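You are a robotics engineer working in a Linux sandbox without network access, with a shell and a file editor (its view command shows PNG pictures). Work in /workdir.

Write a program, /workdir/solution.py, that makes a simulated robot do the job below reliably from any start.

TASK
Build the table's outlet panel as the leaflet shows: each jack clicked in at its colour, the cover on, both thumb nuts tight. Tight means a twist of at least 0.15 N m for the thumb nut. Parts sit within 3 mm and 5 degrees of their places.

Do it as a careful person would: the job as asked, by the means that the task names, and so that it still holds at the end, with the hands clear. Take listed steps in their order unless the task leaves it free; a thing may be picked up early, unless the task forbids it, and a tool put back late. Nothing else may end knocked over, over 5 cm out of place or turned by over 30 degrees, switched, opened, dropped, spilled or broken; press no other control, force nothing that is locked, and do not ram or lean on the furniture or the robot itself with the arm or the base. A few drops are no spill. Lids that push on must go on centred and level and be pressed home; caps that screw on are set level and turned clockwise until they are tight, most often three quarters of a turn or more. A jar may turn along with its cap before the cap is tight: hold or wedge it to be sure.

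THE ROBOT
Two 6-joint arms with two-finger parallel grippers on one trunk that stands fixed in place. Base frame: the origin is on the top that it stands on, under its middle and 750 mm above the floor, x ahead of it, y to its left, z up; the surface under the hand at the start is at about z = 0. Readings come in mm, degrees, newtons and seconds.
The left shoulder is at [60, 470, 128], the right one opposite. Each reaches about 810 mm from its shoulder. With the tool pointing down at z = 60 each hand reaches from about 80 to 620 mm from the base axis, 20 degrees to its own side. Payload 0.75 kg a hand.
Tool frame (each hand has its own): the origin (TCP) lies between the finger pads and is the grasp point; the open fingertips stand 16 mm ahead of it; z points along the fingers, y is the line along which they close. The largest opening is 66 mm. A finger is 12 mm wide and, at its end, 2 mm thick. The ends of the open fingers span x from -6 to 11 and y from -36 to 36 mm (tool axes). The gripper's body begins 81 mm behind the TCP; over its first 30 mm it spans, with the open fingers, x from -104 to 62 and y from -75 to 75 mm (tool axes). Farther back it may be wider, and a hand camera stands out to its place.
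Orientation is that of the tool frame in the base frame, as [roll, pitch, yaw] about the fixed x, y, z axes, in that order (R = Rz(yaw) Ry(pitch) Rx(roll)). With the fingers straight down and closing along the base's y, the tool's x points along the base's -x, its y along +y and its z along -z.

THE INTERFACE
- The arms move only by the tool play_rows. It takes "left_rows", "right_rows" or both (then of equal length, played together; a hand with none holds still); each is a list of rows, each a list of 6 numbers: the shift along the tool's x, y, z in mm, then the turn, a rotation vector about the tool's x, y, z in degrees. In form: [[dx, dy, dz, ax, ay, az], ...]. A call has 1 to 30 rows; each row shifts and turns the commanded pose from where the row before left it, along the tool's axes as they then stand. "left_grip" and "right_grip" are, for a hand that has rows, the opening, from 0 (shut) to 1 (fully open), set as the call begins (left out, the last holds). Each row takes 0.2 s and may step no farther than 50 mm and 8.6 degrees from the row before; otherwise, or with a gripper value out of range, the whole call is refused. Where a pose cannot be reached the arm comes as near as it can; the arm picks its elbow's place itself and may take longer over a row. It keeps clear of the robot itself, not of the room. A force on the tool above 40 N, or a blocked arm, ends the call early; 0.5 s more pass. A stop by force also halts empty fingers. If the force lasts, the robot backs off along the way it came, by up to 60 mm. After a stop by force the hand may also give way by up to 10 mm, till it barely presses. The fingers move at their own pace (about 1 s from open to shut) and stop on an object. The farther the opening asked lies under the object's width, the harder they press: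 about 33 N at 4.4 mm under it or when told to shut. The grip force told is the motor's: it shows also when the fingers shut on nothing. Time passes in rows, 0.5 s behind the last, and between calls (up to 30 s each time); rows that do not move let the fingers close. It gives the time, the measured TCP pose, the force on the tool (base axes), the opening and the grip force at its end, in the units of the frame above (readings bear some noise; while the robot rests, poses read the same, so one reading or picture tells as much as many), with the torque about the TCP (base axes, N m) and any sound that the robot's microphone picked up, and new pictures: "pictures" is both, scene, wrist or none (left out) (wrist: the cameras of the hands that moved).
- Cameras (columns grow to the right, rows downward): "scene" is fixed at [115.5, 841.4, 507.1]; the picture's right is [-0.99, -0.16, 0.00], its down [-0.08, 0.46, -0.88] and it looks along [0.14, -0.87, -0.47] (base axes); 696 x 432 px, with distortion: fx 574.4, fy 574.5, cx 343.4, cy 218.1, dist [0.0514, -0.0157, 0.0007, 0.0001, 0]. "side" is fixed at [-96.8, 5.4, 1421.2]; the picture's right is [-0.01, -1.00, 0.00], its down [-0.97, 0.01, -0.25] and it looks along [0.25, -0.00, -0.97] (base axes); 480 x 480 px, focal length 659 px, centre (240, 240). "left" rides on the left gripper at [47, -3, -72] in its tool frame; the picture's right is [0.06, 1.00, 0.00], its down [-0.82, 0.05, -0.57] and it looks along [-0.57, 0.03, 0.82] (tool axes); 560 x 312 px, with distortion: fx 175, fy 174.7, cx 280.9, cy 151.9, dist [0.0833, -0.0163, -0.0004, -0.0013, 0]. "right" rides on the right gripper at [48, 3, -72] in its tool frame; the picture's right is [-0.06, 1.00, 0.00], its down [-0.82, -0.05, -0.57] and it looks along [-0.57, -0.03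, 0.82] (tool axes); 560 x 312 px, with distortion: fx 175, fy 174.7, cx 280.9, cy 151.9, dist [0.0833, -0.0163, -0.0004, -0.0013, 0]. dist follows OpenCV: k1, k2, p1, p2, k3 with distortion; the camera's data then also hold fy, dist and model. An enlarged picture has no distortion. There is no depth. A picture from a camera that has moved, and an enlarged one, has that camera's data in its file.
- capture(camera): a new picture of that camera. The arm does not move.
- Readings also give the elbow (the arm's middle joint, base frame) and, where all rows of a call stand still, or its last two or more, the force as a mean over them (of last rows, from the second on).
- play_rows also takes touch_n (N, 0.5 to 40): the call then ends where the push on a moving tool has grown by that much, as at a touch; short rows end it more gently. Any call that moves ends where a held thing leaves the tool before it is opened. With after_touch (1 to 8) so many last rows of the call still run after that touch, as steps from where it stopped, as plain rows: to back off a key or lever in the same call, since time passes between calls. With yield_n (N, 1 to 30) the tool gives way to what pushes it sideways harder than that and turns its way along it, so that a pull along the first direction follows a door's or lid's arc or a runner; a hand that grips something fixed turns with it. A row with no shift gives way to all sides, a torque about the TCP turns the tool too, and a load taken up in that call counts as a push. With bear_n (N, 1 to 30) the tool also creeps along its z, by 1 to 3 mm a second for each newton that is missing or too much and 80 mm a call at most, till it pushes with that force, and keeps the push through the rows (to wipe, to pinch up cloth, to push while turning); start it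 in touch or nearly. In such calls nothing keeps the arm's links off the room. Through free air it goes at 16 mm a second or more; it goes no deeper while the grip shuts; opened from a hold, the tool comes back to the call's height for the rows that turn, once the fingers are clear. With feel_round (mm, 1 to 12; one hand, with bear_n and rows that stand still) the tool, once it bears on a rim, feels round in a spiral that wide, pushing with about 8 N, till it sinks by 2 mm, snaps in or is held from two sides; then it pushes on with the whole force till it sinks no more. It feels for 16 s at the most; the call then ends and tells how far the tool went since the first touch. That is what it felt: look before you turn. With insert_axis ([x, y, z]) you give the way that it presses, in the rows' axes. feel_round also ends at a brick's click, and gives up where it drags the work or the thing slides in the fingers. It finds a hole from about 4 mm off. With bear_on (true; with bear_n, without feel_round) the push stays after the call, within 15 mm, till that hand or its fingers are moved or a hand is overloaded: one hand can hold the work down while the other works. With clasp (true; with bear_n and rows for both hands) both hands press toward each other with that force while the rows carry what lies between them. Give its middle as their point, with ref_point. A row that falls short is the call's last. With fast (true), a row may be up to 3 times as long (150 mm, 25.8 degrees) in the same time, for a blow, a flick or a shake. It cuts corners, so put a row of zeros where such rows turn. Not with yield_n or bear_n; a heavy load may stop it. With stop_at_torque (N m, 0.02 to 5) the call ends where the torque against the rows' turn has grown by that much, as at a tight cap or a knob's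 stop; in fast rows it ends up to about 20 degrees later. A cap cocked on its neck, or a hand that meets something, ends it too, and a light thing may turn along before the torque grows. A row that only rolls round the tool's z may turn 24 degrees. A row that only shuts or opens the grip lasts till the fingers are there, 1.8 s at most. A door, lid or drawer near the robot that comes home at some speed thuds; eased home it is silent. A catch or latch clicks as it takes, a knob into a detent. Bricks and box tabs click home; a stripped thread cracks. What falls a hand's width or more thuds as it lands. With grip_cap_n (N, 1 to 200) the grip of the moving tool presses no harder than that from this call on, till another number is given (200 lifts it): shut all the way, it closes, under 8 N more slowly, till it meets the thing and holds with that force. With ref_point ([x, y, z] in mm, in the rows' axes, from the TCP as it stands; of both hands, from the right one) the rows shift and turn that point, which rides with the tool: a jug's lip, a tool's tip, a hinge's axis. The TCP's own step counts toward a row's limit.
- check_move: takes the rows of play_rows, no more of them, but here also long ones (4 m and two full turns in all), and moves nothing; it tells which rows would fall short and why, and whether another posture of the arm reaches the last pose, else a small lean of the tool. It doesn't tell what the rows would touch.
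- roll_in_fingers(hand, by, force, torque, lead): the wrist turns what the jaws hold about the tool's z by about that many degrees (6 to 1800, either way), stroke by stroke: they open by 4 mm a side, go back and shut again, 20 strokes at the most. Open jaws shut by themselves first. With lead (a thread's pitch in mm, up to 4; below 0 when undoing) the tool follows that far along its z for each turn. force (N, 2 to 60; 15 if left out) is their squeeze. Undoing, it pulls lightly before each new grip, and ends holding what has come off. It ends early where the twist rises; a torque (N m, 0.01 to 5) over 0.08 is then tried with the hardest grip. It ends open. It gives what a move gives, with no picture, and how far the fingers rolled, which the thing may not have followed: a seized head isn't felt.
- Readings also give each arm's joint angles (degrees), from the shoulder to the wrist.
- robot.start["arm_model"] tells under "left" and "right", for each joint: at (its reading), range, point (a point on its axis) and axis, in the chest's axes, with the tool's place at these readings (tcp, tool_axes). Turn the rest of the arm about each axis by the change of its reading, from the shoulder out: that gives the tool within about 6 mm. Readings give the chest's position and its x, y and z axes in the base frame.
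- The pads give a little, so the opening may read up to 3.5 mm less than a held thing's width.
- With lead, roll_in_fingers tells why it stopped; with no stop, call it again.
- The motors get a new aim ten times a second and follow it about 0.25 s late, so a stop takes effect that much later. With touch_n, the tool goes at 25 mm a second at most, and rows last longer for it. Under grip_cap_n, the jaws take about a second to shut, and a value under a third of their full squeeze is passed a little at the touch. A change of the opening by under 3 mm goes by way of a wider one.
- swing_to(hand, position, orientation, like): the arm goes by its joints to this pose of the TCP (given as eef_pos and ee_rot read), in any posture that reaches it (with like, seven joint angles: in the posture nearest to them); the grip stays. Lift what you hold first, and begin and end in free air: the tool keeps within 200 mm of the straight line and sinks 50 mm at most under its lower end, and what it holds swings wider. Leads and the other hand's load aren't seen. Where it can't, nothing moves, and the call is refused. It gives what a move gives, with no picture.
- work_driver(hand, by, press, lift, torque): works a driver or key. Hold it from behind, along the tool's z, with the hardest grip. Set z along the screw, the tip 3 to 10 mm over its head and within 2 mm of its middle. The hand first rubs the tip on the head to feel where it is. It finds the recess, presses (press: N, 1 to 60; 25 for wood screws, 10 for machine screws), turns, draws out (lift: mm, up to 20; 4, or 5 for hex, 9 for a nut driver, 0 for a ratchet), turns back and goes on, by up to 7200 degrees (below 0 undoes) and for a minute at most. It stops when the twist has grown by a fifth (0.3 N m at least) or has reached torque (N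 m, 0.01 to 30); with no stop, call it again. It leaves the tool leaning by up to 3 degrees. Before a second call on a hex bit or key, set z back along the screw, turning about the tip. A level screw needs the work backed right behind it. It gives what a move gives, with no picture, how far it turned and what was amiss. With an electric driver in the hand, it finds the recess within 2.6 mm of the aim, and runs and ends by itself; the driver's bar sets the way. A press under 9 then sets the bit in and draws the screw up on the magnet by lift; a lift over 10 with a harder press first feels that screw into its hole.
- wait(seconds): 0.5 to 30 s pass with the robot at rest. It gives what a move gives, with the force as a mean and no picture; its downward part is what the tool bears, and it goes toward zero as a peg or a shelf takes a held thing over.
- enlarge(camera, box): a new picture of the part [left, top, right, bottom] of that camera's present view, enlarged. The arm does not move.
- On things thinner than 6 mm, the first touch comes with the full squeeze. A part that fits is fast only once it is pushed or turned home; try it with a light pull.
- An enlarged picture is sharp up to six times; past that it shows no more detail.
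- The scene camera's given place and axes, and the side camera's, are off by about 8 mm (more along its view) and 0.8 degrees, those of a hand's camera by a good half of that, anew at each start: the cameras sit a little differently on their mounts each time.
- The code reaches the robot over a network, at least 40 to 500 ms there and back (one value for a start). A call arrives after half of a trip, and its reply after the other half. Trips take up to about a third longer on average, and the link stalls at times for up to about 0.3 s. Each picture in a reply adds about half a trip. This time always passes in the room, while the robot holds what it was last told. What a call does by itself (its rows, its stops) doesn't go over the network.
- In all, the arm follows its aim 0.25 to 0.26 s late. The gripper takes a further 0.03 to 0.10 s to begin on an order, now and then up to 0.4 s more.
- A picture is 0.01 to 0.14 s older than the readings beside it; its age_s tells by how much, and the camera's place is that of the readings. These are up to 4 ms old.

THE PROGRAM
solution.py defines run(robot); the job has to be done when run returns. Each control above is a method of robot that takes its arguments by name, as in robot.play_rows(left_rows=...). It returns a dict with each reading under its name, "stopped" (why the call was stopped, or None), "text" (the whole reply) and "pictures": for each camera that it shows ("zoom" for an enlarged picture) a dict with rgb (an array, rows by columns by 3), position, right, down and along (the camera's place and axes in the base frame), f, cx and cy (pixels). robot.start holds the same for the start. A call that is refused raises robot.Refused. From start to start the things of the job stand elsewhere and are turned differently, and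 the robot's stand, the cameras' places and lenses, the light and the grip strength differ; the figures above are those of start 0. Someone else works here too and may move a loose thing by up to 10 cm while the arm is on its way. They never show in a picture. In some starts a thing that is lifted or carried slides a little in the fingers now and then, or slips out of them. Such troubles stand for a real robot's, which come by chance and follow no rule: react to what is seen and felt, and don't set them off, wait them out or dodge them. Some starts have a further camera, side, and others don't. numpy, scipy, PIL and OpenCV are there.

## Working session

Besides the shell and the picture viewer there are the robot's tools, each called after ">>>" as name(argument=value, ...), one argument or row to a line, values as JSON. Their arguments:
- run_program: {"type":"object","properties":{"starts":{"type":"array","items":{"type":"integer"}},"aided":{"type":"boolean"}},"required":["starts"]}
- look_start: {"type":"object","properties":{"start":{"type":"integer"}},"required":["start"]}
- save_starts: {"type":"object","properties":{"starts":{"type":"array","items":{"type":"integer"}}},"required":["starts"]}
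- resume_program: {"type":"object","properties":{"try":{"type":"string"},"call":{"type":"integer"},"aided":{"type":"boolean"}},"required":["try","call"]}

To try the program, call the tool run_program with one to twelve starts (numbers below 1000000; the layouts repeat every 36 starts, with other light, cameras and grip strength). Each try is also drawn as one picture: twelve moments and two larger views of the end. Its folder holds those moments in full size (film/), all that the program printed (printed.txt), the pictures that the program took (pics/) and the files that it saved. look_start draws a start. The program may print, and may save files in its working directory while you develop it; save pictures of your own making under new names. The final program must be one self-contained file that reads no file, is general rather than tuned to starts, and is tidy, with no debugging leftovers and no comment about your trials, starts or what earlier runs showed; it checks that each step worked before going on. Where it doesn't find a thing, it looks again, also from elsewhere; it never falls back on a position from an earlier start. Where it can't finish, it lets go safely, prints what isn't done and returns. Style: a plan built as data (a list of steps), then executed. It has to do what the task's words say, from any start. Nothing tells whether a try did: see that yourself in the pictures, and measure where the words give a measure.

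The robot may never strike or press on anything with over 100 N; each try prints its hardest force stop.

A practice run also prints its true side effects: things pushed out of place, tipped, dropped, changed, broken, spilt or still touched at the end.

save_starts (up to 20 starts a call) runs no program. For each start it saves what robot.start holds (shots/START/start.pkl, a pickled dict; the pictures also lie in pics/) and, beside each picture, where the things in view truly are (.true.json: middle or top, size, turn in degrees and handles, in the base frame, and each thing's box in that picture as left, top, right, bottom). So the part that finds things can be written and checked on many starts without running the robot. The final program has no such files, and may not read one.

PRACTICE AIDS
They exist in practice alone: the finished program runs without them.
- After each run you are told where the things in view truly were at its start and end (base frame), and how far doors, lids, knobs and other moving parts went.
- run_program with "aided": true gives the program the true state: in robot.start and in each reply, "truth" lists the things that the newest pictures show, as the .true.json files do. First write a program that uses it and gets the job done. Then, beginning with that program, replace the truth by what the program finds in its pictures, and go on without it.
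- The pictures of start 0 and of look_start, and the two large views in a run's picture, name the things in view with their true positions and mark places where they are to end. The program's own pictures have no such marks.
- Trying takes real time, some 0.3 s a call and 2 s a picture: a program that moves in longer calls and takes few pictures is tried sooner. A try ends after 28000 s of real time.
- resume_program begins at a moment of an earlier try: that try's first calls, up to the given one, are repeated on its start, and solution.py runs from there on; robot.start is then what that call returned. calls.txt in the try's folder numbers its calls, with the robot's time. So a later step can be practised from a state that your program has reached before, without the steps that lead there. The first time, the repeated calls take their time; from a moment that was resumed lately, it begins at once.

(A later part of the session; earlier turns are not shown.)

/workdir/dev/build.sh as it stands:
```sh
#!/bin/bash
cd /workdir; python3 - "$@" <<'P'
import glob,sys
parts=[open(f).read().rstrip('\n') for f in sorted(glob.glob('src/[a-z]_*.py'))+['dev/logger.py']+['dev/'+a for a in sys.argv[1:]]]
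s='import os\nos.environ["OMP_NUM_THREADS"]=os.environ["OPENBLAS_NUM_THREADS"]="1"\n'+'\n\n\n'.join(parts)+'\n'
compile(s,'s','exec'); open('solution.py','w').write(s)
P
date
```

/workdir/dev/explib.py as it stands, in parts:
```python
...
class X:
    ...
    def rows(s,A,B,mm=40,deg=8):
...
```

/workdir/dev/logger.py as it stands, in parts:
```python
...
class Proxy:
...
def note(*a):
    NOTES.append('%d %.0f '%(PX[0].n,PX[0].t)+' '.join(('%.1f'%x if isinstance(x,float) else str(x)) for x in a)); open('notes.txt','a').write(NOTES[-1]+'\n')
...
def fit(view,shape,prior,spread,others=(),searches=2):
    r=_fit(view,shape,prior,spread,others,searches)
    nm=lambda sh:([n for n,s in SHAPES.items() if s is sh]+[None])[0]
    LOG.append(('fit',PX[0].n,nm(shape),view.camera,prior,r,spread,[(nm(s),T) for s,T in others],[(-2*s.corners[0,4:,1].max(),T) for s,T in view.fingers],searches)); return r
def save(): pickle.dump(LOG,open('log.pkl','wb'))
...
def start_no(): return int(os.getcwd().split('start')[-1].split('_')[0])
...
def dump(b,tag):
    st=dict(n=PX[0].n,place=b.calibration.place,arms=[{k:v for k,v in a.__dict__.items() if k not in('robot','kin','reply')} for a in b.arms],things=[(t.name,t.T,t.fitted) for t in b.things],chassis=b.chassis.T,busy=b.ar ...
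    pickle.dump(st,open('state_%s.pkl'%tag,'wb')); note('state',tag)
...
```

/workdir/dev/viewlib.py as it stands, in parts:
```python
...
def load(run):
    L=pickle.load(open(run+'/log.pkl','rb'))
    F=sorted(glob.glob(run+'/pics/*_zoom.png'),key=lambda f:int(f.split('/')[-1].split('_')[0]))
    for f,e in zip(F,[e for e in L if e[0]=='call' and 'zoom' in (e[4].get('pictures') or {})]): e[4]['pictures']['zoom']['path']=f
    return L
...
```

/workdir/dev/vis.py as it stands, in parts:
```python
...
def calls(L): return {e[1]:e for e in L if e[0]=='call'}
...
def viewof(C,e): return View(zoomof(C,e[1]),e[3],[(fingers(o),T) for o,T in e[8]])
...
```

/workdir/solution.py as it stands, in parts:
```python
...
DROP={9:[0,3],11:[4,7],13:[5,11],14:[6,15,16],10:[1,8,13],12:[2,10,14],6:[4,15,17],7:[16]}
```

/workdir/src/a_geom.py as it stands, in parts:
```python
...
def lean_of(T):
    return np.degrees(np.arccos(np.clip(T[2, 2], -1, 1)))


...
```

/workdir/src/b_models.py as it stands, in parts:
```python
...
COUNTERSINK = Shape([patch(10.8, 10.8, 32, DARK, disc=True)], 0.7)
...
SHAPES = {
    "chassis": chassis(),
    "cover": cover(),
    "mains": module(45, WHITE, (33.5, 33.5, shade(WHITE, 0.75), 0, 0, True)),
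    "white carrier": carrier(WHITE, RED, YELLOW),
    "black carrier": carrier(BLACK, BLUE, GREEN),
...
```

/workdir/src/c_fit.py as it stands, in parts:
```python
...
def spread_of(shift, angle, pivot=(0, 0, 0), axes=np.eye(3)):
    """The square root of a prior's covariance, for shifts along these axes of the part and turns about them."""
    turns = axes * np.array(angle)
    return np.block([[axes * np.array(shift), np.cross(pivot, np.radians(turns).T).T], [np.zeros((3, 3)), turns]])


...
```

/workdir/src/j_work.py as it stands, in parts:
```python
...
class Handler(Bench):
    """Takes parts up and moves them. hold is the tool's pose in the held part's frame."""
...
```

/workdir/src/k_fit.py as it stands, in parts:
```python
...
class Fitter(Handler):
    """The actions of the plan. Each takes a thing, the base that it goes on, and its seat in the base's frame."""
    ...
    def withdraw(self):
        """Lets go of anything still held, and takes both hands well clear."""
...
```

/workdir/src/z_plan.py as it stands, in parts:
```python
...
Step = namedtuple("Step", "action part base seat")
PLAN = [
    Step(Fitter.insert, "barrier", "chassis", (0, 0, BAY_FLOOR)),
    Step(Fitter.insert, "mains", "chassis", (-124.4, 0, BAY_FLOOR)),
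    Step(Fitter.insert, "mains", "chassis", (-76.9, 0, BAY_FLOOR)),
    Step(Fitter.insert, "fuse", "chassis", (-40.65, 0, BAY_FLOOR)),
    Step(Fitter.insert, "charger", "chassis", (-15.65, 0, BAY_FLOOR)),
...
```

```bash
cd /workdir; cat src/k_fit.py src/z_plan.py
```

```text
# ---------------------------------------------------------------- fitting the parts

NUT_TORQUE, NUT_PITCH, NUT_SINK, NUT_GRIP, ROLL_RANGE = 0.22, 1.0, 4.7, 5.5, 155.0
NUDGES = np.array(list(product(np.linspace(-2, 2, 21), repeat=2)))


def bell(offsets, width):
    return np.exp(-0.5 * norm(offsets / width) ** 2)


class Fitter(Handler):
    """The actions of the plan. Each takes a thing, the base that it goes on, and its seat in the base's frame."""

    def __init__(self, robot):
        super().__init__(robot)
        self.jacks = []

    def sight(self, view, base, shift=1.0):
        """Measures where the panel lies in the frame of the arm that took this view."""
        below = apply(inv(self.chassis.T), self.busy.tool[:3, 3]) * (1, 1, 0)
        spread = spread_of((shift, shift, 1.5), (0.3, 0.3, shift / 4), below)
        others = self.around(view, self.chassis, *(thing for thing in self.things if thing.fitted))
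        T, found, _ = fit(view, self.panel(), levelled(self.chassis.T), spread, others, searches=2 + (shift > 2))
        note("  chassis", "%.2f" % found, step_of(inv(levelled(self.chassis.T)) @ T))
        if found < 0.4:
            raise Trouble("the chassis is not where it was")
        self.shift_panel(T)
        if base is not self.chassis:
            spread = spread_of((0.6, 0.6, 0.2), (0.2, 0.2, 0.7))
            T, found, _ = fit(view, base.shape, base.T, spread, self.around(view, base), searches=1)
            note("  base", "%.2f" % found, step_of(inv(base.T) @ T))
            base.T = T if found > 0.4 else base.T

    def offset(self, goal):
        """The held thing's pose in the frame of its goal."""
        return inv(goal) @ self.busy.tool @ inv(self.hold)

    def miss(self, goal):
        """How far the held thing's foot is at most from lying over its goal."""
        size = self.held.shape.size * (self.held.name != "nut")
        corners = np.array([(x, y, 0) for x in (-0.5, 0.5) for y in (-0.5, 0.5)]) * size
        note("  miss", step_of(self.offset(goal)))
        return abs(apply(self.offset(goal), corners) - corners)[:, :2].max()

    def line_up(self, base, seat, height, far, least, guided):
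        """Brings the held thing this high over its seat, or, guided by a stud, without leaving that.

        Tells whether the pictures show it there."""
        arm, kind = self.busy, KINDS[self.held.name]
        run, run_up = (6, 0) if guided else (max(24, kind.clear + 5 - height), RUN_UP)
        for attempt in range(7):
            arm.settle_on(raised(base.T @ seat @ self.hold, height), run, run_up=run_up)
            view = arm.picture()
            if self.feel_hold(view.together_with(far)) < least:
                return False
            self.sight(view, base)
            if self.offset(base.T @ seat)[2, 3] > height + 6:
                return False
            if self.miss(base.T @ seat) < (0.65 if height < 40 else 0.9) + 0.15 * attempt:
                return True
        return False

    def sinks(self, goal, gates):
        """Lowers the held thing gate by gate, so that it never bears hard on a rim; tells whether it passed all."""
        arm = self.busy
        for aim, limit in gates:
            arm.move(raised(goal @ self.hold, aim), 3)
            if arm.opening < self.grasp.width / 2:
                raise Trouble(f"the {self.held.name} left the fingers")
            if self.offset(goal)[2, 3] > limit:
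                return False
        return True

    def goes_in(self, base, aim):
        """One try at the way in: whether the held thing got home, or None if it could not be lined up."""
        kind = KINDS[self.held.name]
        far, near, clearest = self.hover(base.T @ aim, kind.clear + 8)
        if clearest < 0.5:
            return None
        self.sight(near, base, 2.5)
        for stage, (height, gates) in enumerate(kind.stages):
            if not self.line_up(base, aim, height, far, max(clearest - 0.25, 0.5) * (stage == 0), stage > 0):
                return None
            if not self.sinks(base.T @ aim, gates):
                return False
        return True

    def lower_into(self, base, seat, holds=lambda: True):
        """Brings the held thing down into its seat; after a miss it aims where the way in most likely is."""
        arm, name, play = self.busy, self.held.name, KINDS[self.held.name].play
        likeliest = self.dice.normal(0, 0.15 * min(self.tries, 3), 2)
        odds, blind = bell(NUDGES @ levelled(self.hold)[:2, :2] - likeliest, (0.8, 0.5)), 0
        for _ in range(8 if lean_of(self.hold) > 163 else 4):
            nudge = play * NUDGES[(bell(NUDGES[:, None] - NUDGES, 0.5) @ odds).argmax()]
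            home = self.goes_in(base, seat @ pose((*nudge, 0)))
            note("down", name, nudge, step_of(self.offset(base.T @ seat)), arm.reply[arm.hand + "_force"], home)
            if home is not None:
                odds *= 1 - 0.9 * bell(NUDGES - self.offset(base.T @ seat)[:2, 3] / play, 0.5)
            if home and holds():
                return
            arm.must(arm.lift())
            blind += home is None
            if blind == 3:
                break
        raise Trouble(f"the {name} does not go in")

    def check_seat(self, thing, base, seat):
        """Marks the thing as fitted if a picture shows it in its seat."""
        view, thing.T = self.busy.picture(), base.T @ seat
        self.sight(view, base, 2.5)
        thing.T = base.T @ seat
        self.expect(view, thing, 2.5, 2)
        off = step_of(inv(base.T @ seat) @ thing.T)
        note("SEATED", thing.name, off)
        if norm(off[:2]) > 3 or abs(off[2]) > 3.3 or norm(off[3:]) > 4.5:
            raise Trouble(f"the {thing.name} is not in its seat")
        thing.T, thing.fitted = base.T @ seat, True

    def insert(self, thing, base, seat):
        if not thing.fitted:
            seat = self.fetch(thing, base, seat)
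            self.lower_into(base, seat)
            self.let_go()
            self.check_seat(thing, base, seat)
        self.secure_jacks()

    def jacks_fast(self):
        """Whether every jack in its port was heard to click in, and none to pop out again."""
        heard = "".join(arm.heard for arm in self.arms)
        return heard.count("snap") - heard.count("pop") >= len(self.jacks)

    def push_until_click(self, T):
        """Leads the tool ever farther beyond T, so that it pushes ever harder, until no click is missing."""
        arm = self.busy
        for beyond in (0, 5, 10):
            stopped = arm.move(raised(T, -beyond), 3)
            note("push", beyond, step_of(inv(T) @ arm.tool)[:3], arm.reply[arm.hand + "_force"], arm.heard)
            if stopped or self.jacks_fast():
                break

    def press(self, thing):
        """Presses on a jack's top with both fingertips."""
        top, options = raised(inv(self.chassis.T) @ thing.T, thing.shape.size[2]), []
        for arm, heading, tilt in product(self.arms, (0, 180), range(-30, 31, 5)):
            hold = holding(heading, tilt, np.zeros(3))
            lowest = min((apply(hold, (FINGER_X + x, 0, FINGER_TIP)) for x in (-5, 5)), key=lambda p: p[2])
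            T = top @ pose(-lowest * (0.7 if tilt else 0, 0, 1)) @ hold
            options.append((posture(arm, self.chassis.T @ T) + abs(tilt) / 3 + 5 * (arm is not self.busy), arm, T))
        _, arm, T = min(options, key=lambda option: option[0])
        note("PRESS", thing.name)
        self.use(arm)
        arm.travel(arm.joints_for(raised(self.chassis.T @ T, 40)), opening=10.6)
        self.sight(arm.picture(), self.chassis, 2.5)
        for _ in range(2):
            arm.settle_on(raised(self.chassis.T @ T, 12), 20)
        self.push_until_click(raised(self.chassis.T @ T, -4))
        arm.must(arm.lift())
        arm.hold_still(3, opening=30)

    def secure_jacks(self):
        """Presses the jacks, the latest first, while a click is missing; tells whether all are then fast."""
        for jack in self.jacks[::-1]:
            if not self.jacks_fast():
                self.press(jack)
        return self.jacks_fast()

    def click_in(self, thing, base, seat):
        if not thing.fitted:
            seat = self.fetch(thing, base, seat)
            self.lower_into(base, seat)
            thing.T, thing.fitted = base.T @ seat, True
            self.jacks.append(thing)
            self.push_until_click(raised(thing.T @ self.hold, -4))
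            self.let_go()
        if not (self.secure_jacks() or self.secure_jacks()):
            thing.fitted = False
            self.jacks.remove(thing)
            raise Trouble(f"the {thing.name} did not click in")

    def twist(self):
        """Turns the held nut clockwise through the wrist's range; tells whether it resisted as a tight one does."""
        arm = self.busy
        stopped = arm.follow((np.r_[arm.wish[:5], ROLL_RANGE], 40), stop_at_torque=NUT_TORQUE)
        note("twist", arm.q[5], step_of(inv(self.chassis.T @ flat(np.sign(apply(inv(self.chassis.T), arm.tool[:3, 3])[0]) * STUD_X, 0, COVER_TOP)) @ arm.tool @ pose((0, 0, FINGER_TIP)))[:3], arm.reply[arm.hand + "_force"], arm.reply[arm.hand + "_ft_torque"][2] * 100, (stopped or "")[:60])
        return "torque" in stopped if stopped else arm.reply[arm.hand + "_ft_torque"][2] > NUT_TORQUE

    def pull(self):
        """Leads the tool a little way up; returns the force that holds it back, the joints' friction included."""
        arm = self.busy
        arm.follow((arm.joints_for(raised(arm.tool, 10), arm.q[5]), 3))
        return -arm.hold_still(3)[arm.hand + "_mean force"][2]

    def start_nut(self, thing, base, seat):
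        """Sets a nut on its stud and gives it a first turn, until a light pull shows that the thread has taken it."""
        start = self.fetch(thing, base, raised(seat, STUD_TOP - COVER_TOP - NUT_SINK))
        arm = self.busy
        start = start @ flat(0, 0, 0, arm.joints_for(base.T @ start @ self.hold)[5] + ROLL_RANGE)
        far = self.hover(base.T @ start, 20)[0]
        self.sight(far, base, 2.5)
        stud = base.T @ levelled(seat)
        seen, found, _ = fit(far, STUD, stud, spread_of((0.8, 0.8, 0.3), 0.01), searches=1)
        note("stud", "%.2f" % found, step_of(inv(stud) @ seen)[:3])
        start = pose((*(inv(stud) @ seen)[:2, 3] * 0.8 * (found > 0.45), 0)) @ start
        friction = self.pull()

        def holds():
            arm.move(raised(arm.tool_at(arm.wish), -3), 3)
            self.twist()
            wander = norm(self.offset(base.T @ start)[:2, 3])
            drag = self.pull() - friction
            note("THREAD", wander, drag, friction)
            if wander < 3.5 and drag > 3.5:
                return True
            arm.follow((np.r_[arm.joints_for(raised(arm.tool, 1))[:5], -ROLL_RANGE - 14], 40))
            if wander > 3.5:
                raise Trouble("the nut missed its stud and may sit crooked in the fingers")
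            return False

        self.lower_into(base, start, holds)
        thing.T, thing.fitted = raised(base.T @ start, -NUT_PITCH), True
        self.let_go()

    def regrip(self, thing, base, seat):
        """Takes the nut on its stud anew, with the wrist turned back; returns how high it stands above its seat."""
        arm = self.busy
        hold = holding(0, 0, (0, 0, NUT_GRIP)) @ pose((FINGER_X, 0, 0))
        hold = flat(0, 0, 0, arm.joints_for(base.T @ seat @ hold)[5] + ROLL_RANGE) @ hold
        arm.travel(arm.joints_for(raised(base.T @ seat @ hold, 50), -ROLL_RANGE), opening=36)
        for attempt in range(4):
            arm.settle_on(raised(base.T @ seat @ hold, 18), 20)
            view = arm.picture()
            self.sight(view, base, 1 if attempt else 3)
            miss = step_of(inv(raised(base.T @ seat @ hold, 18)) @ arm.tool)
            if norm(miss[:2]) < 1:
                break
        T, found, _ = fit(view, thing.shape, thing.T, spread_of((0.8, 0.8, 2), 0.3))
        height = (inv(base.T @ seat) @ T)[2, 3]
        note("regrip", attempt, miss[:3], "%.2f" % found, height)
        if found < 0.4:
            raise Trouble("the nut is not seen on its stud")
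        arm.must(arm.move(base.T @ seat @ hold, 4))
        arm.hold_still(1, opening=0)
        arm.hold_still(1)
        thing.T = raised(base.T @ seat, max(height - NUT_PITCH, 0))
        self.held, self.grasp = thing, Grasp(arm, hold, thing.shape.size[0], 36, 0)
        return height

    def tighten(self, thing, base, seat):
        """Turns a started nut stroke by stroke, until it is down and has stopped two strokes running."""
        self.use(min(self.arms, key=lambda arm: arm.bearing((base.T @ seat)[:3, 3])[1]))
        stops = 0
        for _ in range(14):
            height = self.regrip(thing, base, seat)
            stops = stops + 1 if self.twist() and height < 3.5 else 0
            self.let_go()
            if stops == 2:
                thing.T = base.T @ seat
                return
        raise Trouble("the nut does not get tight")

    def part_for(self, name, place):
        """The part of that name that already sits at this place, or else a loose one."""
        def usable():
            return [t for t in self.things if t.name == name and (not t.fitted or norm(t.T[:2, 3] - place[:2, 3]) < 10)]

        if not usable():
            self.find_all([name] + [thing.name for thing in self.things])
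        if not usable():
            raise Trouble(f"the {name} was not found")
        return max(usable(), key=lambda thing: thing.fitted)

    def recover(self, thing):
        """Frees the hand after a trouble, and finds the panel and the thing again."""
        self.free_hand()
        self.find_panel()
        if thing and (not thing.fitted or thing.name == "nut"):
            view = self.look_at(thing.middle, 200, slant=15) if thing.fitted or self.tries % 3 else None
            if not (view and self.relocate(view, thing, 4, 4, 0.45 if thing.fitted else 0.6 - 0.02 * self.tries)):
                self.find_again(thing)

    def screw_on(self, thing, base, seat):
        if not thing.fitted:
            self.start_nut(thing, base, seat)
        self.tighten(thing, base, seat)

    def carry_out(self, action, part, base, seat):
        base, thing = next(thing for thing in [self.chassis] + self.things if thing.name == base), None
        for self.tries in range(9):
            try:
                if self.tries:
                    self.recover(thing)
                thing = self.part_for(part, base.T @ flat(*seat))
                return action(self, thing, base, flat(*seat))
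            except (Trouble, self.robot.Refused) as trouble:
                print(f"Trouble: {trouble}.")
                note("TROUBLE", trouble)
        raise Trouble(f"the {part} could not be fitted")

    def withdraw(self):
        """Lets go of anything still held, and takes both hands well clear."""
        for action in [self.free_hand] * (self.busy is not None) + [arm.park for arm in self.arms]:
            for _ in range(2):
                try:
                    action()
                    break
                except (Trouble, self.robot.Refused) as trouble:
                    print(f"Trouble: {trouble}.")
# ---------------------------------------------------------------- the plan

Step = namedtuple("Step", "action part base seat")
PLAN = [
    Step(Fitter.insert, "barrier", "chassis", (0, 0, BAY_FLOOR)),
    Step(Fitter.insert, "mains", "chassis", (-124.4, 0, BAY_FLOOR)),
    Step(Fitter.insert, "mains", "chassis", (-76.9, 0, BAY_FLOOR)),
    Step(Fitter.insert, "fuse", "chassis", (-40.65, 0, BAY_FLOOR)),
    Step(Fitter.insert, "charger", "chassis", (-15.65, 0, BAY_FLOOR)),
    Step(Fitter.insert, "video", "chassis", (15.65, 0, BAY_FLOOR)),
    Step(Fitter.insert, "blank", "chassis", (135.65, 0, BAY_FLOOR)),
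    Step(Fitter.insert, "white carrier", "chassis", (51.9, 0, BAY_FLOOR)),
    Step(Fitter.insert, "black carrier", "chassis", (99.4, 0, BAY_FLOOR)),
    Step(Fitter.click_in, "red jack", "white carrier", (-PORT_X, PORT_Y, PORT_FLOOR)),
    Step(Fitter.click_in, "yellow jack", "white carrier", (PORT_X, PORT_Y, PORT_FLOOR)),
    Step(Fitter.click_in, "blue jack", "black carrier", (-PORT_X, PORT_Y, PORT_FLOOR)),
    Step(Fitter.click_in, "green jack", "black carrier", (PORT_X, PORT_Y, PORT_FLOOR)),
    Step(Fitter.insert, "end block", "chassis", (STUD_X, 0, BAY_FLOOR)),
    Step(Fitter.insert, "end block", "chassis", (-STUD_X, 0, BAY_FLOOR)),
    Step(Fitter.insert, "cover", "chassis", (0, 0, COVER_FOOT)),
    Step(Fitter.screw_on, "nut", "chassis", (STUD_X, 0, COVER_TOP)),
    Step(Fitter.screw_on, "nut", "chassis", (-STUD_X, 0, COVER_TOP)),
]


def run(robot):
    fitter, left_to_do = Fitter(robot), list(PLAN)
    try:
        fitter.calibrate()
        fitter.find_all([step.part for step in PLAN])
        while left_to_do:
            fitter.carry_out(*left_to_do[0])
            left_to_do.pop(0)
        print("The outlet panel is built.")
    except Exception as trouble:
        note("FAIL", traceback.format_exc()[-1500:])
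        print(f"Stopped: {trouble}. Not fitted: {', '.join(step.part for step in left_to_do)}.")
    fitter.withdraw()
```

```bash
cd /workdir; cat dev/ds.py; echo ------; cat dev/t73.py; echo ------; cat dev/t96.py; echo ------; cat dev/t91.py; echo -----; cat dev/t86a.py; echo -----; cat dev/t88.py; echo ----; cat dev/sum.py; cat dev/ev.sh; cat dev/ed.py
```

```text
from vis import *
import os
cv2.setNumThreads(1)
exec(open('/workdir/src/z_plan.py').read())
_src=open('/workdir/dev/logger.py').read(); exec(_src[_src.index('def restore'):])
def bench(run,tag='cal'):
    s=int(run.split('start')[1]); L=load('/workdir/runs/'+run); C=calls(L)
    class R:
        start=pickle.load(open('/workdir/shots/%d/start.pkl'%(s%36 if s%36<18 else 0),'rb'))
    b=Fitter(R); restore(b,'/workdir/runs/%s/state_%s.pkl'%(run,tag)); return b,L,C
def view_at(b,C,n):
    m=n
    while 'left_eef_pos' not in C[m][4]: m-=1
    arm=b.arms[C[n][3]['camera']=='right']; arm.read(C[m][4])
    v=View(zoomof(C,n),arm.tool@arm.mount,[(fingers(arm.opening),arm.tool)]); v.n=n; return v
def wide_views(b,C,lo,hi):
    return [view_at(b,C,n) for n in C if lo<=n<=hi and C[n][2]=='enlarge' and tuple(C[n][3]['box'])==tuple(map(float,WIDE_BOX))]
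def first_survey(run):
    b,L,C=bench(run); n=int([l for l in open('/workdir/runs/'+run+'/notes.txt') if ' cand ' in l][0].split()[0])
    V=wide_views(b,C,0,n); V=[v for v in V if norm(v.on_plane(v.centre,20)-v.camera[:3,3])>280]
    s=int(run.split('start')[1]); tr=truth(s); off=b.chassis.T[:3,3]-tr[0][1][:3,3]; off[2]=0
    return b,C,V,[(n,pose(off)@T,t) for n,T,t in tr[1:]]
RUNS=['020_start%d'%s for s in range(6)]+['021_start%d'%s for s in range(6,15)]
------
from ds import *
import sys,time
GREEN_AT={0:(197,-317),1:(103,-275),3:(365,-359),4:(318,-349),5:(158,-295),6:(116,-321),7:(257,-357),8:(296,-310),9:(169,-351),11:(193,-176),13:(71,-322),14:(122,-350)}
for run in sys.argv[1:]:
    b,C,V,tr=first_survey(run); t0=time.time(); s=int(run.split('start')[1])
    tr+=[(t.name,t.T,0) for t in b.things if t.name=='nut']+([('green jack',flat(*GREEN_AT[s],0),0)] if s in GREEN_AT else [])
    names=[p.part for p in PLAN]; b.things=[]
    wanted={name:(names.count(name),"jack" in name) for name in SHAPES if name in names}
    F=find_parts(V,wanted,b.may_be); good=[];bad=[];seen=set()
    for t in F:
        d,i=min((norm((t.middle-Thing(m,T).middle)[:2]),i) for i,(m,T,_) in enumerate(tr)); m=tr[i][0]
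        tag='%s%s %.2f'%(t.name.replace(' ','')[:6],'' if t.upright else 'L',t.score)
        if d<14 and m==t.name: good.append((t.score,tag)); seen.add(i)
        else: bad.append((t.score,tag+('='+m[:5] if d<15 else '(%d,%d)'%tuple(t.middle[:2]))))
    print(s,'low:',', '.join(g[1] for g in sorted(good)[:3]),'| MISS',[(m,T[:2,3].round().astype(int).tolist()) for i,(m,T,_) in enumerate(tr) if i not in seen],'| false:',', '.join(g[1] for g in sorted(bad)[::-1][:2]),flush=True)
------
from vis import *
for D in (10.8,11.4):
  RING=Shape([patch(D,D,32,DARK,disc=True),box(20,20,30,32,BLACK)],0.7); keep=RING.run<16; RING.points,RING.tangents,RING.run=RING.points[keep],RING.tangents[keep],RING.run[keep]
  for run in ('026_start9','026_start11','020_start1','020_start3','021_start7','021_start8','020_start5'):
    L=load('/workdir/runs/'+run); C=calls(L); out=[]
    ov={int(l.split()[0]) for l in open('/workdir/runs/%s/notes.txt'%run) if ' over ' in l}
    for e in L:
        if e[0]=='fit' and e[1] in ov and e[2]=='end block' and lean_of(e[5][0])<20 and len(out)<14:
            v=viewof(C,e); T=e[5][0]; p=np.stack(np.meshgrid(np.arange(3.5,7,.1),np.radians(np.arange(0,360,10))),-1)
            best=None
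            for dx,dy in product(np.arange(-.9,1,.3),repeat=2):
                P=np.stack([dx+p[...,0]*np.cos(p[...,1]),dy+p[...,0]*np.sin(p[...,1]),0*p[...,0]+32],-1)
                g=np.median(abs(np.gradient(log_colour(v.colours(v.pixels(apply(T,P)))).mean(-1),axis=1)),0)
                if best is None or g.max()>best.max(): best=g
            out.append('%d:%.1f/%.2f'%(e[1],3.5+.1*np.flatnonzero(best>.4*best.max())[-1],fit(v,RING,T,spread_of((.4,.4,.05),.01),searches=0)[1]))
    print(D,run,' '.join(out))
------
from vis import *
import sys
def texture(view,shape,T,k=0.4):
    top=shape.size[2]
    grid=np.stack(np.meshgrid(*[np.linspace(-s,s,25) for s in k*np.minimum(shape.size[:2],45)*(1,0.9)],top),-1).reshape(-1,3)
    seen=log_colour(view.colours(view.pixels(apply(T,grid))))
    A=np.c_[grid[:,:2],np.ones(len(grid))]; r=seen-A@np.linalg.lstsq(A,seen,rcond=None)[0]
    return float(np.sqrt((r**2).mean()))
ims=[]
for d in sorted(glob.glob('/workdir/runs/026_start*')):
    E=[l.split() for l in open(d+'/notes.txt') if ' ENDS ' in l]
    if not E: continue
    L=load(d); C=calls(L); cnt={}
    for w in E:
        n=int(w[0]); F=[e for e in L if e[0]=='fit' and e[1]==n and e[2]][:3]; name=F[0][2]
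        cnt[name]=cnt.get(name,0)+1
        if cnt[name]>6: continue
        v=viewof(C,F[0]); sh=SHAPES[name]; T=F[0][5][0]
        if (T[:3,2]@(v.camera[:3,3]-T[:3,3]))<0: T=end_for_end(sh,T)
        im=np.ascontiguousarray(crop(v,[],apply(T,(0,0,sh.size[2]*.7)),sc=1.5,r=75,raw=True,gamma=.55))
        c=v.pixels(apply(T,(0,0,sh.size[2]*.7)))*1.5
        for x,y in((-1,-1),(1,-1),(1,1),(-1,1)):
            u=v.pixels(apply(T,(x*.4*sh.size[0],y*.36*sh.size[1],sh.size[2])))*1.5-c+75; cv2.circle(im,tuple(u.astype(int)),1,(0,255,0),-1)
        cv2.putText(im,'%s/%d'%(d.split('start')[1],n),(2,12),0,.42,(255,255,0),1); cv2.putText(im,'%.0f %.0f'%(100*texture(v,sh,T),100*texture(v,sh,T,.33)),(2,145),0,.5,(255,255,0),1); ims.append(im)
k=10
while len(ims)%k: ims.append(ims[0]*0)
Image.fromarray(np.vstack([np.hstack(ims[i:i+k]) for i in range(0,len(ims),k)])).save('/tmp/a.png')
-----
from ds import *
import time
b,L,C=bench('021_start9','7'); lost=[t for t in b.things if t.name=='black carrier'][0]
V=wide_views(b,C,482,486); print([v.n for v in V]); t0=time.time()
F=find_parts(V,{lost.name:(1,True)},lambda t:b.may_be(t,lost),lambda v:b.around(v,lost)); print(time.time()-t0)
for t in F: print(t.middle,round(lean_of(t.T)),t.askew,round(t.score,2))
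v=view_at(b,C,495); t0=time.time()
G=find_parts([v,V[0]],{lost.name:(1,True)},lambda t:b.may_be(t,lost) and F[0].overlaps(t),lambda v:b.around(v,lost)); print(time.time()-t0)
for t in G: print(t.middle,round(lean_of(t.T)),t.askew,round(t.score,2))
-----
from ds import *
import time
b,L,C=bench('021_start9','7'); lost=[t for t in b.things if t.name=='black carrier'][0]
V=wide_views(b,C,482,486); t0=time.time()
import vis
_c=confirm
def confirm(views,view,name,T,around):
    t=_c(views,view,name,T,around); r=Thing(name,T)
    print(view.n,r.middle,round(lean_of(T)),round(yaw_of(T)),'->',t.middle,round(lean_of(t.T)),round(yaw_of(t.T)),t.askew,round(t.score,2),b.may_be(t,lost)); return t
vis.confirm=confirm
F=find_parts(V,{lost.name:(1,True)},lambda t:b.may_be(t,lost),lambda v:b.around(v,lost)); print(time.time()-t0)
for t in F: print(t.middle,round(lean_of(t.T)),t.askew,round(t.score,2))
----
import sys,re,glob
for d in sorted(glob.glob('/workdir/runs/%s_start*'%sys.argv[1]),key=lambda d:int(d.split('start')[1])):
    out=[]; ev=[]
    for l in open(d+'/notes.txt'):
        w=l.split()
        if len(w)<3: continue
        if w[2]=='ROUTE':
            m=re.match(r'(.*) (left|right) (-?\d+) (\S+) (-?\d+) (True|False)',' '.join(w[3:])); out.append('%s:%s%s%s'%(m[1].replace(' ','')[:3]+('J' if 'jack' in m[1] else ''),m[2][0],m[3].strip('-'),'' if m[6]=='True' else '~'))
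        elif w[2]=='down': out[-1]+={'True':'+','False':'x','None':'?'}[w[-1]]
        elif w[2]=='PRESS': out[-1]+='P'
        elif w[2]=='twist': out[-1]+='!' if 'torque' in l else '.'
        elif w[2]=='TROUBLE': out.append('<%s %s>'%(w[0],' '.join(w[3:])[:70]))
        elif w[2]=='FAIL': out.append('FAIL')
        elif w[2]=='reply' and 'torque grew' not in l and "'snap')]" not in l: out.append('{%s %s}'%(w[0],' '.join(w[4:])[:80]))
    print(d.split('start')[1]+':',' '.join(o for o in out if not re.fullmatch(r'\w+:[lr](0|5|10)[+~]',o)))
#!/bin/bash
# ev.sh run start from to
awk -v a=$3 -v b=$4 '$1>=a && $1<=b' /workdir/runs/$1_start$2/notes.txt | grep -E " (${5:-ROUTE|ENDS|TROUBLE|DROPPED|cand|state|GAVEUP}) " | sed 's/np.float32//g' | cut -c1-${6:-130}
def sub(p,a,b,n=1):
    p=p if p.endswith('.py') else p+'.py'
    s=open('/workdir/src/'+p).read(); assert s.count(a)>=1,(p,a); assert n==0 or s.count(a)==n,(p,a,s.count(a)); open('/workdir/src/'+p,'w').write(s.replace(a,b))
def between(p,a,b,new):
    p=p if p.endswith('.py') else p+'.py'
    s=open('/workdir/src/'+p).read(); i=s.index(a); j=s.index(b,i) if b else len(s); open('/workdir/src/'+p,'w').write(s[:i]+new+s[j:])
```

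```bash
cd /workdir; cat dev/vis.py; sed -i "s/not in('robot','kin','reply')/not in('robot','kin','reply','leaflet')/" dev/logger.py; cat > dev/t97.py <<'E'
from vis import *
for run in ('026_start9','026_start11','020_start1','020_start3','021_start7','021_start8','020_start5'):
    L=load('/workdir/runs/'+run); C=calls(L); out=[]
    ov={int(l.split()[0]) for l in open('/workdir/runs/%s/notes.txt'%run) if ' over ' in l}
    for e in L:
        if e[0]=='fit' and e[1] in ov and e[2]=='end block' and lean_of(e[5][0])<20 and len(out)<14:
            v=viewof(C,e); T=e[5][0]; sh=SHAPES['end block']
            out.append('%d:%.2f'%(e[1],fit(v,COUNTERSINK,T,spread_of((.4,.4,.05),.01),[(sh,T)],0)[1]))
    print(run,' '.join(out))
E
cd dev; python3 t97.py; python3 t96.py | head -7
```

```text
import glob
note=lambda *a:None
for f in sorted(glob.glob('/workdir/src/[a-y]_*.py')): exec(compile(open(f).read().replace('self.count = len(members)','self.count = len(members); self.dbg=(keep,mean,normal)'),f,'exec'))
from viewlib import *
np.set_printoptions(suppress=True,linewidth=200,precision=2)
def campose(p): return pose(p['position'],Rotation.from_matrix(np.c_[p['right'],p['down'],p['along']]).as_matrix())
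def undist(p):
    if 'dist' not in p: return p
    K=np.array([[p['f'],0,p['cx']-.5],[0,p['fy'],p['cy']-.5],[0,0,1]]); K2=K.copy(); K2[1,1]=p['f']
    q=dict(p); q['rgb']=cv2.undistort(p['rgb'],K,np.array(p['dist']),None,K2); return q
def draw(view,bodies,sc=2,img=None,col=(0,255,0),gamma=0.7):
    if img is None: img=cv2.resize((255*(view.rgb/255.)**gamma).astype(np.uint8),None,fx=sc,fy=sc,interpolation=cv2.INTER_CUBIC)
    for k,(sh,T) in enumerate(bodies):
        e=Edges(view,sh,T,bodies[:k]+bodies[k+1:],1)
        if not e.count: continue
        s,t=e.peaks()
        for uv,n,ss,tt in zip(e.uv,e.normal,s,t):
            d=np.array([n[1],-n[0]])*2.5
            a,b=[tuple(np.round(((uv+x*d+.5)*sc-.5)*16).astype(int)) for x in(-1,1)]
            cv2.line(img,a,b,col if tt>.4 and abs(ss)<1.1 else (255,0,255),1,cv2.LINE_AA,4)
    return img
def bundle(make,p0,items,fixed=(),iters=4,sig=1.0,verbose=True):
    """items: list of [view,T,others]; make(dict)->Shape"""
    p=dict(p0); names=[k for k in p if k not in fixed]; n=len(names)
    for it in range(iters):
        sh=make(p); alt=[make({**p,k:p[k]+1e-4}) for k in names]
        H=np.eye(n)/sig**2; g=np.array([(p0[k]-p[k])/sig**2 for k in names]); back=[]; rs=[]
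        for item in items:
            v,T,oth=item[:3]
            e=Edges(v,sh,T,oth,2 if it<2 else 1)
            if e.count<8: back.append(None); continue
            keep,mean,normal=e.dbg; eye=apply(inv(T),v.camera[:3,3])
            b=v.pixels(apply(T,next(sh.edges(eye))[keep]))
            Jp=[]
            for a in alt:
                pa=next(a.edges(eye))
                Jp.append(mean(((v.pixels(apply(T,pa[keep]))-b)*normal).sum(1))/1e-4)
            Jp=np.array(Jp).T; s,t=e.peaks(); w=e.weight*t/(1+(s/(1.5 if it<2 else 1))**2)**2*4
            A=e.jacobian.T@(e.jacobian*w[:,None])+np.eye(6)*(item[3] if len(item)>3 else 1e-2); B=e.jacobian.T@(Jp*w[:,None]); a=e.jacobian.T@(w*s)
            H+=Jp.T@(Jp*w[:,None])-B.T@np.linalg.solve(A,B); g+=Jp.T@(w*s)-B.T@np.linalg.solve(A,a); back.append((A,B,a)); rs.append(np.sqrt((w*s*s).sum()/w.sum()))
        d=np.linalg.solve(H,g)
        for k,x in zip(names,d): p[k]+=x
        for item,b in zip(items,back):
            if b: item[1]=item[1]@step(np.linalg.solve(b[0],b[2]-b[1]@d))
    sd=np.sqrt(np.diag(np.linalg.inv(H)))
    if verbose: print('rms %.2f'%np.mean(rs),' '.join('%s=%.2f(%.2f)'%(k,p[k],s) for k,s in zip(names,sd)))
    return p
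def darkmask(v,top=110):
    dark=cv2.GaussianBlur(v.rgb.max(2),(0,0),2)<32; dark[:top]=0
    dark=cv2.dilate(cv2.morphologyEx(dark.astype(np.uint8),cv2.MORPH_OPEN,np.ones((9,9))),np.ones((7,7))); v.free[dark>0]=0
    v.free[cv2.dilate((v.rgb.max(2)==0).astype(np.uint8),np.ones((5,5)))>0]=0
def calls(L): return {e[1]:e for e in L if e[0]=='call'}
def zoomof(C,n):
    while 'zoom' not in (C[n][4].get('pictures') or {}): n-=1
    p=C[n][4]['pictures']['zoom']; cam=C[n][3]['camera']
    rgb=lambda p:p['rgb'] if 'rgb' in p else np.array(Image.open(p['path']).convert('RGB'))
    key=(p['path'].split('/pics')[0],cam)
    if key not in BAL: BAL[key]=np.median([white_balance(rgb(e[4]['pictures']['zoom'])) for e in [e for e in C.values() if e[2]=='enlarge' and e[3]['camera']==cam][:25]],0)
    return {**p,'rgb':rgb(p),'balance':BAL[key]}
BAL={}
import json
NAMES={'outlet chassis':'chassis','outlet cover':'cover','barrier':'barrier','end block':'end block','mains module':'mains','fuse module':'fuse','charger module':'charger','video module':'video','blank module':'blank'}
def truth(s):
    import re
    th={}
    for f in sorted(glob.glob(f'/workdir/shots/{s%36}/pics/*.true.json'),key=lambda f:'side' not in f):
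        for t in json.load(open(f))['things']: th.setdefault((t['name'],tuple(t['centre'])),t)
    out=[]; car=['white carrier','black carrier']; jk=['red jack','yellow jack','blue jack']
    for t in th.values():
        n=NAMES.get(t['name']) or (car.pop(0) if 'carrier' in t['name'] else jk.pop(0))
        out.append((n,flat(*t['centre'][:2],t['foot_top_z'][0],t['yaw']),t['tilt']))
    return out
def survey(run):
    L=load(run); C=calls(L); out=[]
    for e in L:
        if e[0]=='view' and e[1]=='survey':
            out.append((View(zoomof(C,e[2]),e[6],[(fingers(e[5]),e[7])]),e[3],e[4]))
    return L,out
def viewof(C,e): return View(zoomof(C,e[1]),e[3],[(fingers(o),T) for o,T in e[8]])
def crop(v,bodies,P,sc=2,r=110,raw=False,gamma=.7):
    im=draw(v,[] if raw else bodies,sc=sc,gamma=gamma); u=np.clip((v.pixels(P)*sc).astype(int),0,np.array(im.shape[1::-1]))
    return np.pad(im,((r,r),(r,r),(0,0)))[u[1]:u[1]+2*r,u[0]:u[0]+2*r]
def fits(run,ns,name=None):
    L=load('/workdir/runs/'+run); C=calls(L)
    return [(viewof(C,e),e) for e in L if e[0]=='fit' and e[1] in ns and e[2] and (name is None or e[2] in name)]
026_start9 2475:0.59 2550:0.44 3051:0.95 3133:1.00 3261:1.00 3263:1.00 3384:1.00 3449:1.00 3573:0.92 3694:0.99 3815:0.90 3817:0.87 3882:1.00 3884:1.00
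026_start11 4897:0.12 5081:0.44 5187:0.38 5307:0.63 5382:0.49
020_start1 567:0.59 569:0.48 596:0.42 598:0.10 617:0.22
020_start3 623:0.23 649:0.72 668:0.51
021_start7 661:0.32 709:0.00 728:0.65
021_start8 557:0.54 582:0.43 601:0.48
020_start5 812:0.23 854:0.72 873:0.31
10.8 026_start9 2475:5.1/0.59 2550:5.0/0.44 3051:5.7/0.95 3133:5.2/1.00 3261:5.2/1.00 3263:5.2/1.00 3384:5.7/1.00 3449:5.1/1.00 3573:5.2/0.92 3694:5.6/0.99 3815:5.3/0.90 3817:5.4/0.87 3882:5.6/1.00 3884:5.2/1.00
10.8 026_start11 4897:5.0/0.12 5081:5.1/0.44 5187:5.4/0.38 5307:5.1/0.63 5382:5.2/0.49
10.8 020_start1 567:4.8/0.59 569:4.9/0.48 596:5.1/0.42 598:4.9/0.10 617:4.9/0.22
10.8 020_start3 623:4.7/0.23 649:4.9/0.72 668:5.1/0.51
10.8 021_start7 661:5.1/0.32 709:4.9/0.00 728:5.0/0.65
10.8 021_start8 557:5.1/0.54 582:4.8/0.43 601:5.1/0.48
10.8 020_start5 812:4.9/0.23 854:5.2/0.72 873:5.0/0.31
```

```bash
cd /workdir/dev; (OMP_NUM_THREADS=1 python3 t73.py 020_start0 020_start1 020_start2 020_start3 020_start4 020_start5 021_start6 021_start7 > /tmp/o1 2>&1 &  OMP_NUM_THREADS=1 python3 t73.py 021_start8 021_start9 021_start10 021_start11 021_start12 021_start13 021_start14 > /tmp/o2 2>&1; wait); cat /tmp/o1 /tmp/o2
```

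```text
0 low: yellow 0.73, blackc 0.75, charge 0.76 | MISS [] | false: blank 0.40(309,-280), mains 0.39(101,-636)
1 low: yellow 0.79, blackc 0.80, mains 0.80 | MISS [] | false: 
2 low: blackc 0.77, endblo 0.77, blank 0.80 | MISS [] | false: greenj 0.71(300,-307), endblo 0.40(5,-24)
3 low: yellowL 0.36, mains 0.74, yellow 0.79 | MISS [('black carrier', [457, 248])] | false: mains 0.44(609,89), charge 0.42=black
4 low: greenjL 0.46, barrie 0.66, redjac 0.76 | MISS [] | false: redjacL 0.58(347,286), redjacL 0.36(305,-605)
5 low: endblo 0.63, redjac 0.70, barrie 0.75 | MISS [] | false: barrie 0.49(266,493), barrie 0.48(309,499)
6 low: blackc 0.67, mains 0.79, blank 0.82 | MISS [] | false: 
7 low: redjacL 0.37, blackc 0.76, nut 0.80 | MISS [] | false: yellowL 0.39(128,-271)
8 low: redjacL 0.50, barrie 0.56, blackc 0.66 | MISS [] | false: barrie 0.58(289,487), barrie 0.52(265,486)
9 low: barrie 0.65, barrie 0.76, blank 0.77 | MISS [] | false: barrie 0.67(260,442), barrie 0.48(223,440)
10 low: yellow 0.69, barrie 0.71, blank 0.75 | MISS [] | false: greenj 0.79(295,-304), blank 0.38(295,-370)
11 low: nut 0.79, blueja 0.79, blackc 0.79 | MISS [] | false: 
12 low: blank 0.76, redjac 0.79, nut 0.79 | MISS [] | false: greenj 0.77(301,-359), greenj 0.40(579,-255)
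13 low: greenj 0.74, charge 0.75, blackc 0.78 | MISS [] | false: bluejaL 0.43(254,-616), greenj 0.42(555,-330)
14 low: blackc 0.77, redjac 0.79, nut 0.79 | MISS [] | false: redjacL 0.51(289,274), redjacL 0.45(316,278)
```

```bash
cd /workdir/dev; sed -i 's/lambda v:b.around(v,lost))/lambda v:b.around(v,lost),FALL_LEVELS)/' t86a.py t88.py; OMP_NUM_THREADS=1 python3 t86a.py; cat t94.py
```

```text
[483, 485]
46.23406195640564
[415.66 102.35  20.29] 14 True 0.73
[333.01  93.5   38.74] 93 True 0.39
28.08613634109497
[415.4  102.4   21.16] 14 True 0.75
import pickle,glob,numpy as np,subprocess
np.set_printoptions(suppress=True,precision=0)
for d in sorted(glob.glob('/workdir/runs/0[12]*_start*')):
    try: N=open(d+'/notes.txt').read().split('\n')
    except: continue
    S=[l for l in N if ' reply ' in l and 'left the tool' in l]
    picks=[l for l in N if ' shut ' in l]
    if not S:
        if d.split('/')[-1][:3] in('020','021','026'): print(d.split('/')[-1],len(picks),'picks',end='; ')
        continue
    C={e[1]:e for e in pickle.load(open(d+'/log.pkl','rb')) if e[0]=='call'}
    for l in S:
        n=int(l.split()[0]); k=[i for i,p in enumerate(picks) if int(p.split()[0])<n][-1]; m=int(picks[k].split()[0]); h='left' if 'left_rows' in C[n][3] else 'right'
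        name=[r for r in N if ' ROUTE ' in r and int(r.split()[0])<n][-1].split()[3:5]
        print('\n',d.split('/')[-1],name,'pick',k,'of',len(picks),'calls after',n-m,'dt %.1f'%(C[n][4]['time_s']-C[m][4]['time_s']),np.array(C[m][4][h+'_eef_pos']),np.array(C[n][4][h+'_eef_pos']),C[n][4][h+'_opening'],C[n][4].get('heard'))
```

```bash
cd /workdir; cat > dev/e20.py <<'E'
_run=run; _co=Fitter.carry_out; CAP=[10**9,0]; T0=time.time()
class Cap(Exception): pass
_ga0=Proxy.__getattr__
def _capped(s,name):
    if s.n>CAP[0] or (CAP[0]<10**9 and time.time()-T0>LIMIT*60): CAP[0]=10**9; raise Cap('cap')
    return _ga0(s,name)
Proxy.__getattr__=_capped
def _carry(b,*step):
    i=PLAN.index(Step(*step))
    if i==0: dump(b,'cal')
    if i in SUB.get(start_no(),range(18)):
        CAP[0]=PX[0].n+PER_STEP
        try: _co(b,*step)
        except (Cap,Trouble) as t:
            CAP[0]=10**9; print('GAVE UP',i,t); note('GAVEUP',i,t); CAP[1]+=1
            if CAP[1]>2 or time.time()-T0>LIMIT*60: raise
            b.withdraw()
        CAP[0]=10**9; dump(b,i)
Fitter.carry_out=_carry
def run(robot):
    import resource
    robot=Proxy(robot); t0=time.time()
    try: _run(robot)
    finally:
        print('t',robot.t,round(time.time()-t0),round(time.process_time()),resource.getrusage(0).ru_maxrss//1000,'MB'); save()
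E
cat > dev/e25.py <<'E'
# drops injected: DROP={start:[step indices]}
_hover=Handler.hover; ARM=[False]; DONE=set(); CUR=[None]; RNG=np.random.default_rng(int(time.time()))
def _h(self,T,height):
    if CUR[0] in DROP.get(start_no(),()) and CUR[0] not in DONE: ARM[0]=self.grasp.width
    try: return _hover(self,T,height)
    finally: ARM[0]=False
Handler.hover=_h
_co2=Fitter.carry_out
def _c2(b,*step):
    CUR[0]=PLAN.index(Step(*step)); _co2(b,*step)
Fitter.carry_out=_c2
_ga=Proxy.__getattr__
def _g(s,name):
    f=_ga(s,name)
    if name!='play_rows': return f
    def g(**k):
        hand='left' if 'left_rows' in k else 'right'; rows=k[hand+'_rows']
        if not ARM[0]: return f(**k)
        w=ARM[0]; ARM[0]=False; DONE.add(CUR[0]); n=int(RNG.integers(0,2))
        f(**{hand+'_rows':rows[:n]+[[0.0]*6]*2,hand+'_grip':min(1,(w+6)/66)})
        r=f(**{hand+'_rows':[[0.0]*6],hand+'_grip':0.0}); note('DROPPED',CUR[0],r[hand+'_eef_pos'])
        return {**r,'stopped':'the thing left the tool (injected)'}
    return g
Proxy.__getattr__=_g
E
cat > dev/sub.py <<'E'
SUB={}; DROP={}; PER_STEP=400; LIMIT=60
E
cp -r src /tmp/src_bak8; dev/build.sh e20.py sub.py
```

```text
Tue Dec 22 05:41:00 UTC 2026
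```

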